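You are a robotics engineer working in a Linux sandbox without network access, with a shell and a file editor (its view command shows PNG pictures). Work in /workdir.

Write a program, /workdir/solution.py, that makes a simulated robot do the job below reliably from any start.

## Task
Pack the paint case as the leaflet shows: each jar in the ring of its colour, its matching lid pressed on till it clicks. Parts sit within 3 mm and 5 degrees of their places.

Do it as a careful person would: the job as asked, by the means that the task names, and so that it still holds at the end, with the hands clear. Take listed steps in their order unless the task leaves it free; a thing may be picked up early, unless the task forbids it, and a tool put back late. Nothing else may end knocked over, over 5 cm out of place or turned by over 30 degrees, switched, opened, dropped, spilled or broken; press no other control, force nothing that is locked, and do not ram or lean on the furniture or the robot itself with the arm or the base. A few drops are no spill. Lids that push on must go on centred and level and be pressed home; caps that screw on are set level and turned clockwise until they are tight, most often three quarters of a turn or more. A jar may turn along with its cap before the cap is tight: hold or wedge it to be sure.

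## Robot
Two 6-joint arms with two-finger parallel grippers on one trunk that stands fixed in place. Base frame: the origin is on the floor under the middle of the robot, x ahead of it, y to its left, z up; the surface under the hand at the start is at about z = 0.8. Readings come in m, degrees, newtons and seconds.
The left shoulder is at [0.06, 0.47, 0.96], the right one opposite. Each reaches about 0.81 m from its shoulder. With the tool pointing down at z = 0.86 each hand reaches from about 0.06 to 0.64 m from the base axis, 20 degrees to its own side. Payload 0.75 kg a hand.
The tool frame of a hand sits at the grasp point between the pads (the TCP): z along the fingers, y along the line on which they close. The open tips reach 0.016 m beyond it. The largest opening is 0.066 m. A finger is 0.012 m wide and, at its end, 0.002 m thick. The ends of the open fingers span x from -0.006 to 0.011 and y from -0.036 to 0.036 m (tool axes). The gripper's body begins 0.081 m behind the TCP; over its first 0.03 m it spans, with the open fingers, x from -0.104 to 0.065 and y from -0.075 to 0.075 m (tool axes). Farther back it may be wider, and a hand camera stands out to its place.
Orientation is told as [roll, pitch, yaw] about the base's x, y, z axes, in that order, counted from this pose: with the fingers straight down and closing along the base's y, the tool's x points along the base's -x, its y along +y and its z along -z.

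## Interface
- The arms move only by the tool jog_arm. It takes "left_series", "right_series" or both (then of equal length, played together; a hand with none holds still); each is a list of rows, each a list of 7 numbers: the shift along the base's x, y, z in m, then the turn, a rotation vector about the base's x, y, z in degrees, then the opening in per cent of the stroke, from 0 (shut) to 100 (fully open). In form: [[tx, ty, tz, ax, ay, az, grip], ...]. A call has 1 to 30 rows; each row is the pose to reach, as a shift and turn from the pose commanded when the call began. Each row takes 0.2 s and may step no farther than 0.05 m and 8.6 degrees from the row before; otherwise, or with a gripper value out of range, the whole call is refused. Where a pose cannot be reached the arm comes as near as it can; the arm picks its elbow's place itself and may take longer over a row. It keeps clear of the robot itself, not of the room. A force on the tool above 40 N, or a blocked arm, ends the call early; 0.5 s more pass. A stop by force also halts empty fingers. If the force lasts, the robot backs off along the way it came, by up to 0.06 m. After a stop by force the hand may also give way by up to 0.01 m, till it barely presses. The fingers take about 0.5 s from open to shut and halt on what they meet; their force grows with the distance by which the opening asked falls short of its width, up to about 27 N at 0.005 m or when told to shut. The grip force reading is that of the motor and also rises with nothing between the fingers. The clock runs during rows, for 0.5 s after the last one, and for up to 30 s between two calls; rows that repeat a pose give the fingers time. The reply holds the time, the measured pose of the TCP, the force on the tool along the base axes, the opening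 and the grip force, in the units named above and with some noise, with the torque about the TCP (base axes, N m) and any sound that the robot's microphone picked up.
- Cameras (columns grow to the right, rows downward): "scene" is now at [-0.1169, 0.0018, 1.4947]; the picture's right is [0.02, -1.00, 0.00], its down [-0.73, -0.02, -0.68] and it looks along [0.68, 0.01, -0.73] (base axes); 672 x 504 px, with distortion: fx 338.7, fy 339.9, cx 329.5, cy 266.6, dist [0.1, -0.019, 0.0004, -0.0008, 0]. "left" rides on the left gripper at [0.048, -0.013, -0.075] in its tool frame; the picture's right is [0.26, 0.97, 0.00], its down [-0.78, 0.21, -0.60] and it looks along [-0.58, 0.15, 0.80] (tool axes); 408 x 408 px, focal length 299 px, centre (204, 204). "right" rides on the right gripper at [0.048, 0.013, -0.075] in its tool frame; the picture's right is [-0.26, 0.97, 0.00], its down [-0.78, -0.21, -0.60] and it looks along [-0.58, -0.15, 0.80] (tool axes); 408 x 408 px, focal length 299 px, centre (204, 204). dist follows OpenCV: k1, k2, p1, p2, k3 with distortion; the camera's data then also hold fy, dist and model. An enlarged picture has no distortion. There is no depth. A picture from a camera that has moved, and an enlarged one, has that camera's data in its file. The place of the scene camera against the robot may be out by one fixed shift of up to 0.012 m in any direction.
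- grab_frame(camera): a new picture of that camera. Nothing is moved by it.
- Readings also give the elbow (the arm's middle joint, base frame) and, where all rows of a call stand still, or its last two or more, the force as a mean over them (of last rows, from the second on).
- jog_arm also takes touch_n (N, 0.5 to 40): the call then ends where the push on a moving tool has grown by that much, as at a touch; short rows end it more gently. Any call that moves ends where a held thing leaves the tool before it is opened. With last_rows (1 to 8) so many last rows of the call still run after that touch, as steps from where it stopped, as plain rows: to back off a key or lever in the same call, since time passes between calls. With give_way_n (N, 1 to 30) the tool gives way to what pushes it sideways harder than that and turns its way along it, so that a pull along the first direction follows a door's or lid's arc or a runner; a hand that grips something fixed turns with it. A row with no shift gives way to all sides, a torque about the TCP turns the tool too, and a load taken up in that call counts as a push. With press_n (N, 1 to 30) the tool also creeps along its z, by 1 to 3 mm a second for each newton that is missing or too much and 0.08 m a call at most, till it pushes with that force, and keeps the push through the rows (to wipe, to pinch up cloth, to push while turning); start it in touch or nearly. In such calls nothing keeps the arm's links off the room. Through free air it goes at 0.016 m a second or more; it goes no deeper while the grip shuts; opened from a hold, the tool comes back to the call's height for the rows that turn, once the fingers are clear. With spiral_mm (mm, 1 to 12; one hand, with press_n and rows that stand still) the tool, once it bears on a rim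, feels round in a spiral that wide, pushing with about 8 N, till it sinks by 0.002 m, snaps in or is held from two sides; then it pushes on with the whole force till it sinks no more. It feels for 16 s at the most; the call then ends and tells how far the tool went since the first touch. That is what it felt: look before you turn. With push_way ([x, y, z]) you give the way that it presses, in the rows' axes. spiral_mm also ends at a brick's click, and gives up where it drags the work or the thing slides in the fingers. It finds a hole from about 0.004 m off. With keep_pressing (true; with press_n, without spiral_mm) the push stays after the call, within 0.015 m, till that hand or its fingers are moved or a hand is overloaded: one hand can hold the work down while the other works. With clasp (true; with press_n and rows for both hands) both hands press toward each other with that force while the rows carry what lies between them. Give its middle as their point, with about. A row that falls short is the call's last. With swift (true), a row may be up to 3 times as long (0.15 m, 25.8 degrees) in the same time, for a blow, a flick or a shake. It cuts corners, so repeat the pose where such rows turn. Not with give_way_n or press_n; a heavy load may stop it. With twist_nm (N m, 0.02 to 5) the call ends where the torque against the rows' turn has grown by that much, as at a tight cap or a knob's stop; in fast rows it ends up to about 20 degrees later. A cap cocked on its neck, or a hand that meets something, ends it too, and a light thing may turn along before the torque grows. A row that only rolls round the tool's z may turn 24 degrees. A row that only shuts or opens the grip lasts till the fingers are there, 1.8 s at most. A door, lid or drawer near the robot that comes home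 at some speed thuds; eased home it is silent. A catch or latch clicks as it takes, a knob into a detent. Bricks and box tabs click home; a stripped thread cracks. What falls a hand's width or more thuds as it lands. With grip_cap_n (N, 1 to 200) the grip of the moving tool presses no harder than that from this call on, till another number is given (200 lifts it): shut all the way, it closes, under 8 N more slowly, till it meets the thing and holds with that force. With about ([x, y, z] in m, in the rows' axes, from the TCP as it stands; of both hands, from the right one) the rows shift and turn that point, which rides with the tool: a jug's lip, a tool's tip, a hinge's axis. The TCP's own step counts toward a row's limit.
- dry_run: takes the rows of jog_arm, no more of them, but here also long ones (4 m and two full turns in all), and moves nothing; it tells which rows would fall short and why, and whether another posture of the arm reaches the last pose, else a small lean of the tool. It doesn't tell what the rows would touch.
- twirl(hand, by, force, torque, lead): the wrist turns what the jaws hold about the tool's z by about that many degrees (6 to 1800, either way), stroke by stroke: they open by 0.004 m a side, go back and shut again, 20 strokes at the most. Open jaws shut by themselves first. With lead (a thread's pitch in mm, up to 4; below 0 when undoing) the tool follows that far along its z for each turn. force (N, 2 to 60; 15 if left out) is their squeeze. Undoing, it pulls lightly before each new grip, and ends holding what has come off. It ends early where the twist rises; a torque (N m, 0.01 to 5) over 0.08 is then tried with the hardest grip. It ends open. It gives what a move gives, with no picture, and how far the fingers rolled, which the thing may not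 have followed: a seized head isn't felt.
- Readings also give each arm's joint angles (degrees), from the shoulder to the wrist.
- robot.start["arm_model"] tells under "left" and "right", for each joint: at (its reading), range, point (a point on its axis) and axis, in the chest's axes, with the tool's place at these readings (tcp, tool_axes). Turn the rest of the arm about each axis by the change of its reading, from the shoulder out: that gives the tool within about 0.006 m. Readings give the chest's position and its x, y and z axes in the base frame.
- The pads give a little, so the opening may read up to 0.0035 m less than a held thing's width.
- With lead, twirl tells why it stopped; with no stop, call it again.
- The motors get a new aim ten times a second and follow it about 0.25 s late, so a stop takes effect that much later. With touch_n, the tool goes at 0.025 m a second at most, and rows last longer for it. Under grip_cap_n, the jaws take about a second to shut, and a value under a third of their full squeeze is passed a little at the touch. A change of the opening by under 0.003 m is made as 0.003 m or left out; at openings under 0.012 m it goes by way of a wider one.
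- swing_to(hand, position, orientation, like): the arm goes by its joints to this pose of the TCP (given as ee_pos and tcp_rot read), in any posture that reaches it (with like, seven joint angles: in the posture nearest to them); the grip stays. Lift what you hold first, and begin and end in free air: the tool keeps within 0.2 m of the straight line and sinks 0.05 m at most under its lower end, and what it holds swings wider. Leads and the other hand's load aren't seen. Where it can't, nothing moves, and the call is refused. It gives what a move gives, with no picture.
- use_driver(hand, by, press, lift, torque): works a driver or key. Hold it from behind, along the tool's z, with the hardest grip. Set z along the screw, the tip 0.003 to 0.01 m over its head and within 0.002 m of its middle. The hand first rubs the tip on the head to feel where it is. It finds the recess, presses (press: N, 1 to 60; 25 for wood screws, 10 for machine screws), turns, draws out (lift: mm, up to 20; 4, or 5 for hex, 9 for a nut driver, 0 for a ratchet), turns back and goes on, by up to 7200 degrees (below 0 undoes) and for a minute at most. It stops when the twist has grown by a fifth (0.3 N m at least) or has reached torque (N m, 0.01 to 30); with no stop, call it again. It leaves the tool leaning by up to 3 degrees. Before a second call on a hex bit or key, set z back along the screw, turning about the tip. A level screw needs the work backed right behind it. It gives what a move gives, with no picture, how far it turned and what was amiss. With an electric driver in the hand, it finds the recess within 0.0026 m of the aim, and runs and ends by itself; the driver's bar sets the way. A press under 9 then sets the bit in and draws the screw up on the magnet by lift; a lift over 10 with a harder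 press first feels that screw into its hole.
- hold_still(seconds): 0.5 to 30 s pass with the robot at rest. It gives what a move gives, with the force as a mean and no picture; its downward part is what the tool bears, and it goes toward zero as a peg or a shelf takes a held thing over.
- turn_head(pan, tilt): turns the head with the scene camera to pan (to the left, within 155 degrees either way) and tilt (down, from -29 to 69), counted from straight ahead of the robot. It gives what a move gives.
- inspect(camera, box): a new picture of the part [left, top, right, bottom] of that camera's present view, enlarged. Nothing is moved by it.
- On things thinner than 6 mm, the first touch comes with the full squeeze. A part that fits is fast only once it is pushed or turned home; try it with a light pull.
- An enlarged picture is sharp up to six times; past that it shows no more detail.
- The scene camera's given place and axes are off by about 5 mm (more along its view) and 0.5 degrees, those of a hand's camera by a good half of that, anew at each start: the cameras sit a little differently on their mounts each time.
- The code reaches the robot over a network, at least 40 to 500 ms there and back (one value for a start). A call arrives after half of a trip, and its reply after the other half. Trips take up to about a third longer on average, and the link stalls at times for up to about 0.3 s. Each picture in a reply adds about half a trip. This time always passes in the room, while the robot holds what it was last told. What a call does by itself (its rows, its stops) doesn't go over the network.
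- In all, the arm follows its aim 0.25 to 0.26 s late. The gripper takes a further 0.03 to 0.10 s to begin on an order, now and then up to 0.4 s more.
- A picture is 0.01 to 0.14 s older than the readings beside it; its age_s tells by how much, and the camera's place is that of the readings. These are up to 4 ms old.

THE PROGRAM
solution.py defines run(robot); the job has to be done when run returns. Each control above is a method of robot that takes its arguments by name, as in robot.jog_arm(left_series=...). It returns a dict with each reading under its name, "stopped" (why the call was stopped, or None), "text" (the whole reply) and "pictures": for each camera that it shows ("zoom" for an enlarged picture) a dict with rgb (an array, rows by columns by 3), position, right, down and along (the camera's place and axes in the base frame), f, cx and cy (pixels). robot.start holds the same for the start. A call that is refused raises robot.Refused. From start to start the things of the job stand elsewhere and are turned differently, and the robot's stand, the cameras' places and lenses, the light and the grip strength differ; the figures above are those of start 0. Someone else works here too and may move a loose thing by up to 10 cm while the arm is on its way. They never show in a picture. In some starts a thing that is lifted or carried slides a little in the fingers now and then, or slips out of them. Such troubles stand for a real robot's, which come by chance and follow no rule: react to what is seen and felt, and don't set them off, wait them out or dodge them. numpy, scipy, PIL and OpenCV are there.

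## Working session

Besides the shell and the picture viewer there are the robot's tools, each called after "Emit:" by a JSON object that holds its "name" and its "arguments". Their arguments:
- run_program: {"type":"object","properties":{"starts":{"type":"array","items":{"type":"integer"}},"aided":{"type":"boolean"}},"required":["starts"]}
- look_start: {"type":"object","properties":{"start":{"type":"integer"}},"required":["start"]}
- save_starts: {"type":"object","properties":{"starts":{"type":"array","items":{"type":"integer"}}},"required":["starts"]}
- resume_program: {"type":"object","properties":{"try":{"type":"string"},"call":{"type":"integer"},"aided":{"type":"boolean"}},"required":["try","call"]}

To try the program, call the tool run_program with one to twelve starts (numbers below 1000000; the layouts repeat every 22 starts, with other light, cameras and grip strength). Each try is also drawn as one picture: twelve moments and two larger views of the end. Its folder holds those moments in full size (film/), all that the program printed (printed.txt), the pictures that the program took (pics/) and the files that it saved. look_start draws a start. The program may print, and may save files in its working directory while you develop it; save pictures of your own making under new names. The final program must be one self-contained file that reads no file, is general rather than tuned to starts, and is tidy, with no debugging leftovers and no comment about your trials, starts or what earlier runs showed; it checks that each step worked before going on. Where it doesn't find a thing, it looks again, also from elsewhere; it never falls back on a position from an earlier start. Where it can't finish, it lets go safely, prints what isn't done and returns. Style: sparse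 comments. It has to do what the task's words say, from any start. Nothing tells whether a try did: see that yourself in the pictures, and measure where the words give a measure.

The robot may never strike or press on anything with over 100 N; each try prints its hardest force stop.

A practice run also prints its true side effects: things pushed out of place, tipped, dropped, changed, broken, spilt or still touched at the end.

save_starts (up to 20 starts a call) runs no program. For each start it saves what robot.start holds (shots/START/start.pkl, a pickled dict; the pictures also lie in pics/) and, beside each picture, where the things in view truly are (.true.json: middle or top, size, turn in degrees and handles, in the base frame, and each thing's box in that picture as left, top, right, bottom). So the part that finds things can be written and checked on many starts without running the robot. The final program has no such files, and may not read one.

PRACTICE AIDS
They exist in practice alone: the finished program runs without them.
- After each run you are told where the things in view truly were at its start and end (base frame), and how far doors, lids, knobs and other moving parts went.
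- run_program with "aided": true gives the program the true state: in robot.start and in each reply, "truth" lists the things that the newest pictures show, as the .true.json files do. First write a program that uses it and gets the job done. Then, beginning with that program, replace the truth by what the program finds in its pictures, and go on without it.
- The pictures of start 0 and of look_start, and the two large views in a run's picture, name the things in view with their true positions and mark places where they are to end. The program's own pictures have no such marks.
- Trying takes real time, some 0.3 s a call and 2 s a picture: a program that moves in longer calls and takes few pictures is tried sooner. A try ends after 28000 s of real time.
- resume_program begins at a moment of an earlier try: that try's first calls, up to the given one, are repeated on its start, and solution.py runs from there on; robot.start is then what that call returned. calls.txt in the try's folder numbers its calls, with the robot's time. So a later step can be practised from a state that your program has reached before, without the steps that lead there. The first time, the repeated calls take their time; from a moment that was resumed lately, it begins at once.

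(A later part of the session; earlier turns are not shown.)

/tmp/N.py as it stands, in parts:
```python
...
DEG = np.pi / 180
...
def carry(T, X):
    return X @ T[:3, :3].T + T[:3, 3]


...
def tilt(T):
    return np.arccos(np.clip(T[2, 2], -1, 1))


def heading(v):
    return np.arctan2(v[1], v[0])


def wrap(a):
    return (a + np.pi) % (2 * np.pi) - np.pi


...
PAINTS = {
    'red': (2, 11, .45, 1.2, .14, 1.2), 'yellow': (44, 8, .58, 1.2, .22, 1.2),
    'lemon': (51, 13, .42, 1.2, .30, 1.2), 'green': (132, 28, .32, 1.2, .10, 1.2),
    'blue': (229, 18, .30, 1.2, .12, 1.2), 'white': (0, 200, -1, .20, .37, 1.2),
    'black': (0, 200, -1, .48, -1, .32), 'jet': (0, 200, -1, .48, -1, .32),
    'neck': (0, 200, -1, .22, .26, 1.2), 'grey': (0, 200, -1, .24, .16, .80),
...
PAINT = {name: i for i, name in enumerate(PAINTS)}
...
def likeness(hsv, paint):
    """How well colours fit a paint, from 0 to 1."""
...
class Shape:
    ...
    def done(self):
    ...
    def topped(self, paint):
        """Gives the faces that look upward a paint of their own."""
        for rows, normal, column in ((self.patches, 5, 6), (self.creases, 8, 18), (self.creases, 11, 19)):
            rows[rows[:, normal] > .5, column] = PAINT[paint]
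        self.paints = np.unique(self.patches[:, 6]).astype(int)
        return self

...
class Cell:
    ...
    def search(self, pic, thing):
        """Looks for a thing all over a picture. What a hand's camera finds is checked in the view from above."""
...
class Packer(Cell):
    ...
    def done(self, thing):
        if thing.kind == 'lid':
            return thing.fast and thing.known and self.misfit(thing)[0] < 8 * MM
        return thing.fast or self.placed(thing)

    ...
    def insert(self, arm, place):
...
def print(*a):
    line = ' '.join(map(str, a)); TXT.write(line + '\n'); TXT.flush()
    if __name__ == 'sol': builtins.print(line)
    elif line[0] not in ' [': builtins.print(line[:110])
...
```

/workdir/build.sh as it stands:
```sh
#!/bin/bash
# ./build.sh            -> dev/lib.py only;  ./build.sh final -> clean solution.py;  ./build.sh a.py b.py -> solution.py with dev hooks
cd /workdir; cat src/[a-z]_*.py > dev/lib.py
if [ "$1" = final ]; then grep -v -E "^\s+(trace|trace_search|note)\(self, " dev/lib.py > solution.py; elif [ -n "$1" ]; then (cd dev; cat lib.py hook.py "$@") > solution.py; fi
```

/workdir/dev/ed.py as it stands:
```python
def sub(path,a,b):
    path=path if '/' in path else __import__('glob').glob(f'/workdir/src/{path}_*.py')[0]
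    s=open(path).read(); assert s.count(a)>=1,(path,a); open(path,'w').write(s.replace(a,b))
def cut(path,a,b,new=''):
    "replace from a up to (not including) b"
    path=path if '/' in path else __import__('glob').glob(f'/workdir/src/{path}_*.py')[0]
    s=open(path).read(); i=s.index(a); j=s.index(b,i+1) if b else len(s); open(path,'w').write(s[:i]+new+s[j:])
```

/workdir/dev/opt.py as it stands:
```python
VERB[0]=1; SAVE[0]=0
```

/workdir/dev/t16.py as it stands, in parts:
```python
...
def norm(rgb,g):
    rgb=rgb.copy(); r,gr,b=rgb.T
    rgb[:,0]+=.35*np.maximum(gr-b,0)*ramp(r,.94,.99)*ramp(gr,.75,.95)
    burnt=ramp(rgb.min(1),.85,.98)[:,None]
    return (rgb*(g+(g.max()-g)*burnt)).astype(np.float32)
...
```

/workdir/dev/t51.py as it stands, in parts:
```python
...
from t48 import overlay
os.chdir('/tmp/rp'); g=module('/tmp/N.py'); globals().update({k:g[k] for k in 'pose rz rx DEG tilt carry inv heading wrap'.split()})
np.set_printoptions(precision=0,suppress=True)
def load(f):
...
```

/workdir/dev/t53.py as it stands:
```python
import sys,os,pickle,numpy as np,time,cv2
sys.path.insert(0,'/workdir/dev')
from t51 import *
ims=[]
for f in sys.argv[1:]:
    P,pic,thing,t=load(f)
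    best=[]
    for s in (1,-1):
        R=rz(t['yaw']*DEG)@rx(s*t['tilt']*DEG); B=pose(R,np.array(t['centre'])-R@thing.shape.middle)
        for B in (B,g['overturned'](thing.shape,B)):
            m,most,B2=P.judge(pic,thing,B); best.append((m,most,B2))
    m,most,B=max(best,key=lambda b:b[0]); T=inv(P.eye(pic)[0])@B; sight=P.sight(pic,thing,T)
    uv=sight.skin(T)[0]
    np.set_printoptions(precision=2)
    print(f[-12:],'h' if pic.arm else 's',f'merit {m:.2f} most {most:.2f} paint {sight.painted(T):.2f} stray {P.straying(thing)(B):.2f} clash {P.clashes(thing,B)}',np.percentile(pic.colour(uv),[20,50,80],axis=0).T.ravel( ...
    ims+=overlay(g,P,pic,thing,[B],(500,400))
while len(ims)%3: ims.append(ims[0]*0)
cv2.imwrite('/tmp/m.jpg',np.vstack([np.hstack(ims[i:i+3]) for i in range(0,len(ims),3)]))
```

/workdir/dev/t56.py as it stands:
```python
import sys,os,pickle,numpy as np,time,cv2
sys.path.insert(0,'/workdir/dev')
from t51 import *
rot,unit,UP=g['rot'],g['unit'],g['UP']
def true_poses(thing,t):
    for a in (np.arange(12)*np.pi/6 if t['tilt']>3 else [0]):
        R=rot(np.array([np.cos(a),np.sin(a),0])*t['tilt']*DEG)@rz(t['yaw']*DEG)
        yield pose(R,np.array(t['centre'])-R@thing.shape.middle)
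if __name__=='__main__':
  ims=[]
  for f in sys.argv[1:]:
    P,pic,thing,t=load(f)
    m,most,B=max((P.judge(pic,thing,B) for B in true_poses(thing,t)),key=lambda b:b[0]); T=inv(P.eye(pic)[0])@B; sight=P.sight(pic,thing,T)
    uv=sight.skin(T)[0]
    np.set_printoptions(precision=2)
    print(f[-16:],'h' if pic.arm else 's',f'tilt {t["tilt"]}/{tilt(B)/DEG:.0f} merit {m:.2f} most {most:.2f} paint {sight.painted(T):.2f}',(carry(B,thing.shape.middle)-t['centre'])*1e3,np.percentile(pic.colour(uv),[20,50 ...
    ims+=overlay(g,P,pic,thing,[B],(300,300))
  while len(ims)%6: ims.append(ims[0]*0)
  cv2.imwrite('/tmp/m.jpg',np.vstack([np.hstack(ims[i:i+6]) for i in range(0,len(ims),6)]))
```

```bash
cd /workdir/dev; python3 t56.py /tmp/soap/{2005,2015,2017}_040_*.bin /tmp/soap/{440,441,337}_032*.bin /tmp/soap/{551,555,560,563,570}_033*.bin /tmp/soap/{556,557,558,571,324}_034*.bin 2>&1 | tail -20
```

```text
2005_040_012.bin s tilt 17/18 merit 0.60 most 1.00 paint 0.50 [-9.19  2.47  2.45] [ 19.16  21.51 318.31   0.03   0.3    0.43   0.25   0.46   0.74]
2005_040_024.bin h tilt 17/23 merit 0.81 most 1.00 paint 0.81 [-4.11 -0.85 -6.82] [13.57 22.43 25.23  0.11  0.42  0.44  0.21  0.22  0.82]
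2015_040_012.bin s tilt 13/14 merit 0.75 most 1.00 paint 0.64 [-7.86  6.98  2.84] [17.75 20.86 23.69  0.1   0.29  0.42  0.25  0.43  0.71]
2015_040_026.bin h tilt 13/14 merit 0.91 most 1.00 paint 0.97 [-2.69  1.76  0.49] [18.33 19.83 21.98  0.17  0.29  0.32  0.43  0.52  0.95]
2017_040_012.bin s tilt 0/0 merit 0.61 most 1.00 paint 0.63 [ 3.57 -4.27  8.23] [19.   20.25 35.49  0.08  0.31  0.33  0.42  0.47  0.81]
/440_032_012.bin s tilt 0/2 merit 0.65 most 0.98 paint 0.65 [-4.1  -6.61 -0.44] [20.47 21.62 24.76  0.06  0.36  0.39  0.45  0.51  0.77]
/441_032_012.bin s tilt 0/2 merit 0.48 most 0.90 paint 0.47 [ 3.75 -0.78  5.52] [21.24 22.71 34.84  0.01  0.3   0.33  0.45  0.51  0.76]
/337_032_012.bin s tilt 0/2 merit 0.59 most 1.00 paint 0.51 [-4.56  0.86 -2.94] [17.13 18.56 70.2   0.02  0.27  0.29  0.46  0.5   0.77]
/551_033_012.bin s tilt 0/0 merit 0.21 most 0.87 paint 0.56 [ 0.18 -0.77  0.98] [21.13 22.91 64.37  0.02  0.33  0.35  0.43  0.48  0.76]
/555_033_012.bin s tilt 0/1 merit 0.66 most 1.00 paint 0.67 [0.27 5.66 3.45] [18.49 20.43 27.09  0.06  0.34  0.37  0.43  0.49  0.8 ]
/560_033_012.bin s tilt 0/2 merit 0.86 most 1.00 paint 0.89 [-7.73 -5.43 -0.15] [17.57 18.56 23.26  0.13  0.29  0.34  0.37  0.41  0.75]
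/563_033_012.bin s tilt 13/14 merit 0.88 most 1.00 paint 0.88 [0.47 0.57 2.01] [14.98 17.69 22.41  0.12  0.31  0.45  0.25  0.43  0.84]
/570_033_012.bin s tilt 0/1 merit 0.61 most 1.00 paint 0.74 [4.95 2.76 3.27] [21.05 23.33 31.5   0.22  0.35  0.37  0.36  0.42  0.67]
/556_034_012.bin s tilt 0/1 merit 0.57 most 1.00 paint 0.57 [ 0.47 -1.33  2.15] [20.81 21.69 37.8   0.08  0.34  0.36  0.46  0.5   0.81]
/557_034_012.bin s tilt 0/2 merit 0.77 most 1.00 paint 0.74 [-2.75 -2.66  1.42] [18.08 19.52 20.74  0.07  0.26  0.28  0.47  0.52  0.8 ]
/558_034_012.bin s tilt 0/1 merit 0.74 most 1.00 paint 0.82 [-5.38 -6.06  1.18] [16.8  18.63 20.54  0.11  0.35  0.37  0.38  0.46  0.85]
/571_034_012.bin s tilt 18/6 merit 0.48 most 1.00 paint 0.79 [3.93 8.47 2.79] [17.58 22.82 28.77  0.14  0.32  0.46  0.25  0.47  0.82]
/324_034_012.bin s tilt 0/2 merit 0.81 most 1.00 paint 0.94 [ 1.69 -7.25  4.72] [17.34 20.38 21.5   0.16  0.26  0.36  0.42  0.45  0.73]
```

View /tmp/m.jpg

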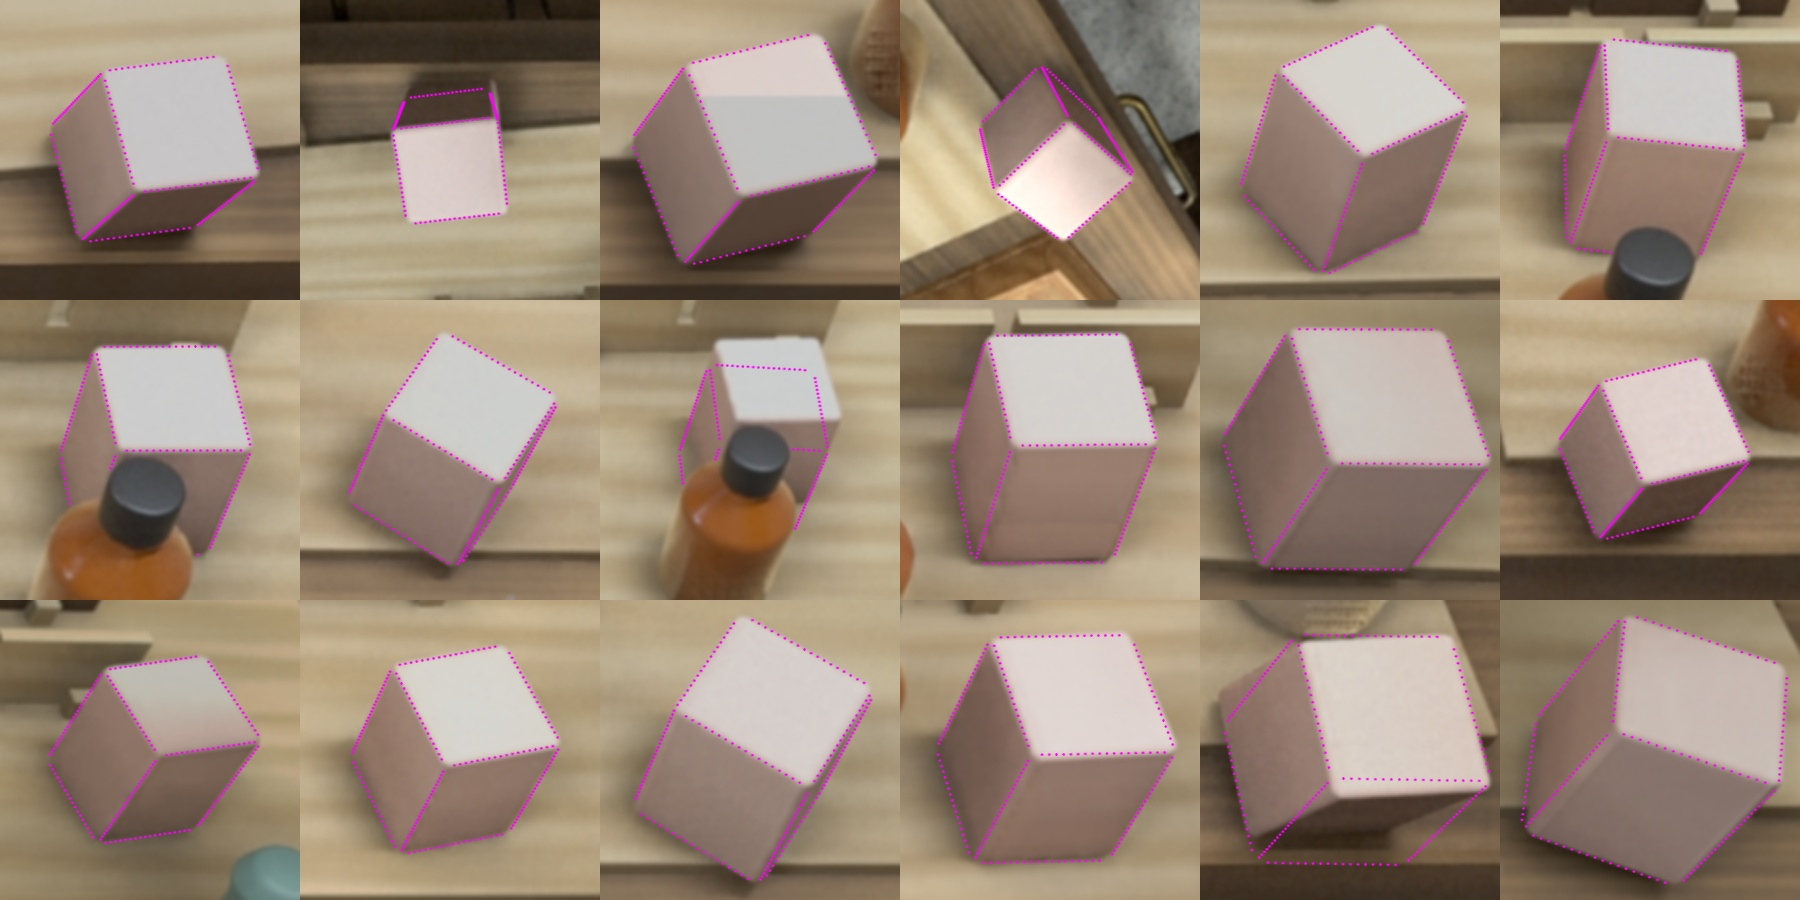

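```bash
cd /workdir; cp /tmp/N.py /tmp/O.py; python3 - <<'E'
import sys; sys.path.insert(0,'/workdir/dev')
from ed import sub,cut
sub('b',"""    'any': (0, 200, -1, 2, -1, 2),
""","""    'lit pink': (14, 14, .12, .48, .18, 1.2), 'mauve': (2, 19, .08, .30, .20, .60),
    'chalk': (0, 200, -1, .14, .62, 1.2), 'any': (0, 200, -1, 2, -1, 2),
""")
sub('b',"OUTSIDE = -1\n","SHEEN = np.array([PAINT[{'lit walnut': 'mauve', 'lit pink': 'chalk'}.get(name, name)] for name in PAINTS])\nOUTSIDE = -1\n")
sub('b',"# In glare, a yellow lid turns pale, a black one grey and walnut mauve.","# In glare, a yellow lid turns pale and a black one grey.")
cut('b',"    if np.any(glare := paint == PAINT['lit walnut']):","    return fits","""    if np.any(SHEEN[paint] != paint):
        fits = np.maximum(fits, likeness(hsv, SHEEN[paint]))
""")
sub('d','''"""Wood is paler where it faces the light from above."""''','''"""Some paints are paler where they face the light from above."""''')
sub('c',"'pink', edges=True).done()","'pink', edges=True).done().topped('lit pink')")
E
./build.sh opt.py; cp solution.py /tmp/N.py; cd dev; sed -i "s#g=module('/tmp/N.py')#g=module(os.environ.get('SRC','/tmp/N.py'))#" t51.py
cat > t57.py <<'E'
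import sys,os,time,numpy as np
sys.path.insert(0,'/workdir/dev')
from t51 import *
g['print']=lambda *a:None; got=[]; g['trace_search']=lambda c,t,found,pic:got.append(found); hints=[]
for f in sys.argv[1:]:
    P,pic,thing,t=load(f); thing.hints=hints if pic.arm else []
    t0=time.time(); P.search(pic,thing); found=got[-1]; hints=thing.hints+([thing.pose] if thing.known else [])
    def show(B): return f"d{np.linalg.norm((carry(B,thing.shape.middle)-t['centre'])*1e3):.0f} y{wrap(4*(heading(B[:,0])-t['yaw']*DEG))/4/DEG:.0f} t{tilt(B)/DEG:.0f}"
    other=[(m,B) for m,B in found if abs(tilt(B)-tilt(found[0][1]))>.6]
    print(f.split('/')[-1][:-4],'h' if pic.arm else 's','T',t['tilt'],f'{time.time()-t0:.0f}s',*[f'{m:.2f} {show(B)};' for m,B in found[:1]+other[:1]],flush=True)
E
F=$(ls /tmp/soap/*.bin | grep -v -E "1024_033|337_033|55[01]_034|563_034"); (SRC=/tmp/O.py python3 t57.py $F > /tmp/a.txt & python3 t57.py $F > /tmp/b.txt; wait); paste /tmp/a.txt <(cut -d' ' -f5- /tmp/b.txt) | column -t -s$'\t'
```

```text
bash: column: command not found
```

```bash
cd /workdir; paste /tmp/a.txt /tmp/b.txt | cut -c1-220; ls src dev | head -120; wc -l src/*
```

```text
1024_032_012 s T 0 4s 0.86 d11 y3 t1; 0.40 d28 y3 t89;	1024_032_012 s T 0 4s 0.86 d11 y3 t1; 0.40 d28 y3 t89;
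2005_040_012 s T 17 3s 0.33 d13 y-6 t0;	2005_040_012 s T 17 3s 0.93 d13 y2 t18; 0.28 d8 y19 t94;
2005_040_024 h T 17 2s 0.52 d13 y-0 t1; 0.47 d14 y-4 t61;	2005_040_024 h T 17 2s 0.86 d11 y-1 t17; 0.54 d14 y-4 t61;
2013_040_012 s T 0 6s 0.83 d7 y0 t2; 0.79 d15 y-1 t85;	2013_040_012 s T 0 6s 0.83 d7 y0 t2; 0.79 d15 y-1 t85;
2014_040_012 s T 0 5s 0.83 d6 y3 t2; 0.37 d24 y2 t89;	2014_040_012 s T 0 5s 0.83 d6 y3 t2; 0.37 d24 y2 t89;
2015_040_012 s T 13 4s 0.74 d13 y1 t14; -0.33 d351 y32 t52;	2015_040_012 s T 13 4s 0.94 d10 y1 t14; 0.34 d7 y18 t79;
2015_040_026 h T 13 3s 0.80 d3 y0 t14; 0.30 d17 y12 t91;	2015_040_026 h T 13 4s 0.90 d3 y0 t14; 0.48 d10 y13 t77;
2017_040_012 s T 0 3s 0.65 d16 y0 t2; 0.31 d5 y24 t53;	2017_040_012 s T 0 3s 0.88 d16 y0 t2; 0.37 d41 y38 t89;
2018_040_012 s T 0 3s 0.85 d12 y-2 t0; 0.48 d20 y-3 t84;	2018_040_012 s T 0 3s 0.85 d12 y-2 t0; 0.48 d20 y-3 t84;
2020_040_012 s T 16 3s 0.60 d9 y2 t18;	2020_040_012 s T 16 3s 0.67 d9 y2 t18; 0.43 d12 y12 t56;
2020_040_024 h T 16 3s 0.86 d8 y1 t17; 0.53 d7 y5 t84;	2020_040_024 h T 16 3s 0.90 d8 y1 t17; 0.59 d21 y8 t129;
324_034_012 s T 0 4s 0.85 d13 y-2 t1; 0.37 d25 y-11 t82;	324_034_012 s T 0 5s 0.86 d13 y-2 t1; 0.37 d25 y-11 t82;
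337_032_012 s T 0 3s 0.59 d6 y-0 t2; 0.47 d9 y-0 t42;	337_032_012 s T 0 3s 0.89 d6 y-0 t2; 0.79 d19 y5 t105;
440_032_012 s T 0 4s 0.65 d9 y-0 t2;	440_032_012 s T 0 4s 0.86 d9 y-0 t2; 0.40 d10 y3 t47;
441_032_012 s T 0 3s 0.48 d10 y-0 t3;	441_032_012 s T 0 3s 0.82 d10 y-0 t3; 0.51 d22 y-11 t73;
442_032_012 s T 0 4s 0.82 d10 y-0 t2; 0.70 d21 y2 t86;	442_032_012 s T 0 4s 0.82 d10 y-0 t2; 0.70 d21 y2 t86;
443_032_012 s T 17 4s 0.43 d12 y-6 t1;	443_032_012 s T 17 5s 0.62 d16 y1 t19; 0.45 d8 y-6 t79;
448_032_012 s T 0 4s 0.77 d4 y-0 t0; 0.30 d19 y-3 t84;	448_032_012 s T 0 4s 0.83 d4 y-0 t0; 0.33 d20 y-3 t96;
449_032_012 s T 0 4s 0.91 d4 y0 t1; 0.31 d6 y-19 t50;	449_032_012 s T 0 4s 0.91 d4 y0 t1; 0.31 d6 y-19 t50;
550_033_012 s T 0 3s 0.62 d8 y-1 t1;	550_033_012 s T 0 3s 0.89 d8 y-1 t1; 0.50 d14 y-1 t53;
551_033_012 s T 0 3s 0.42 d20 y1 t3;	551_033_012 s T 0 3s 0.78 d21 y1 t3; 0.51 d33 y-10 t74;
555_033_012 s T 0 6s 0.66 d6 y1 t2; 0.45 d131 y-2 t94;	555_033_012 s T 0 6s 0.84 d12 y-1 t1; 0.49 d17 y-9 t82;
556_034_012 s T 0 4s 0.56 d4 y1 t1; 0.21 d7 y-15 t62;	556_034_012 s T 0 3s 0.85 d4 y1 t1; 0.28 d5 y-15 t56;
557_034_012 s T 0 4s 0.77 d4 y-0 t2; 0.63 d5 y-0 t40;	557_034_012 s T 0 4s 0.90 d4 y-0 t2; 0.75 d5 y-0 t40;
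558_034_012 s T 0 5s 0.75 d12 y-2 t1; 0.31 d18 y-8 t79;	558_034_012 s T 0 6s 0.82 d12 y-2 t1; 0.35 d18 y-8 t79;
560_033_012 s T 0 5s 0.84 d9 y-0 t1;	560_033_012 s T 0 5s 0.89 d9 y-0 t1;
563_033_012 s T 13 4s 0.52 d16 y3 t16; 0.43 d3 y-12 t63;	563_033_012 s T 13 5s 0.55 d16 y3 t16; 0.46 d3 y-12 t63;
570_033_012 s T 0 3s 0.64 d9 y2 t2; 0.27 d21 y-10 t79;	570_033_012 s T 0 4s 0.83 d9 y1 t2; 0.31 d6 y-17 t48;
571_034_012 s T 18 7s 0.86 d13 y1 t19; 0.37 d272 y-0 t92;	571_034_012 s T 18 6s 0.91 d13 y1 t19; 0.45 d19 y-3 t98;
dev:
at.py
base0.py
bias.py
colours.pkl
conv.py
dbg.py
drop.py
ds.py
ed.py
endpic.py
final_off.py
flat.py
flat2.py
flat3.py
fr.py
held
hook.py
kin0.py
lg.sh
lib.py
meas1.py
meas2.py
meas3.py
meas4.py
meas5.py
mem.py
mont.py
mos0.py
mp.py
opt.py
pan
rd.py
refine.py
replay.py
rp.sh
sh.py
slips.py
snaps.py
survey.py
t1.py
t10.py
t11.py
t12.py
t13.py
t14.py
t15.py
t16.py
t17.py
t18.py
t2.py
t20.py
t21.py
t22.py
t23.py
t24.py
t25.py
t26.py
t27.py
t28.py
t29.py
t3.py
t30.py
t31.py
t32.py
t33.py
t34.py
t35.py
t36.py
t37.py
t38.py
t39.py
t4.py
t40.py
t41.py
t42.py
t43.py
t44.py
t45.py
t46.py
t47.py
t48.py
t49.py
t5.py
t50.py
t51.py
t52.py
t53.py
t54.py
t55.py
t56.py
t57.py
t6.py
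t7.py
t8.py
t9.py
tall.sh
tb.py
td.py
tr.py
unused.py
util.py
x1.py
x2.py
x3.py

src:
a_geom.py
b_shapes.py
c_models.py
d_vision.py
e_belief.py
f_arm.py
g_find.py
h_plan.py
i_cell.py
j_job.py
   124 src/a_geom.py
   188 src/b_shapes.py
   158 src/c_models.py
   299 src/d_vision.py
    90 src/e_belief.py
   167 src/f_arm.py
    98 src/g_find.py
   169 src/h_plan.py
   361 src/i_cell.py
   642 src/j_job.py
  2296 total
```

```bash
cd /workdir/dev; timeout 500 python3 t53.py /workdir/runs/039_start2004/snap_{77,79,81}.bin 2>&1 | tail -20 | cut -c1-200
```

```text
/snap_77.bin s merit 0.78 most 0.96 paint 0.95 stray 0.00 clash False [ 6.76 11.99 27.22  0.09  0.14  0.2   0.41  0.46  0.49]
/snap_79.bin h merit 0.68 most 0.97 paint 0.83 stray 0.00 clash False [  5.22  15.13 349.87   0.08   0.11   0.15   0.45   0.5    0.56]
/snap_81.bin h merit 0.72 most 0.99 paint 0.90 stray 0.00 clash False [  5.14  10.31 349.53   0.09   0.12   0.17   0.44   0.47   0.5 ]
```

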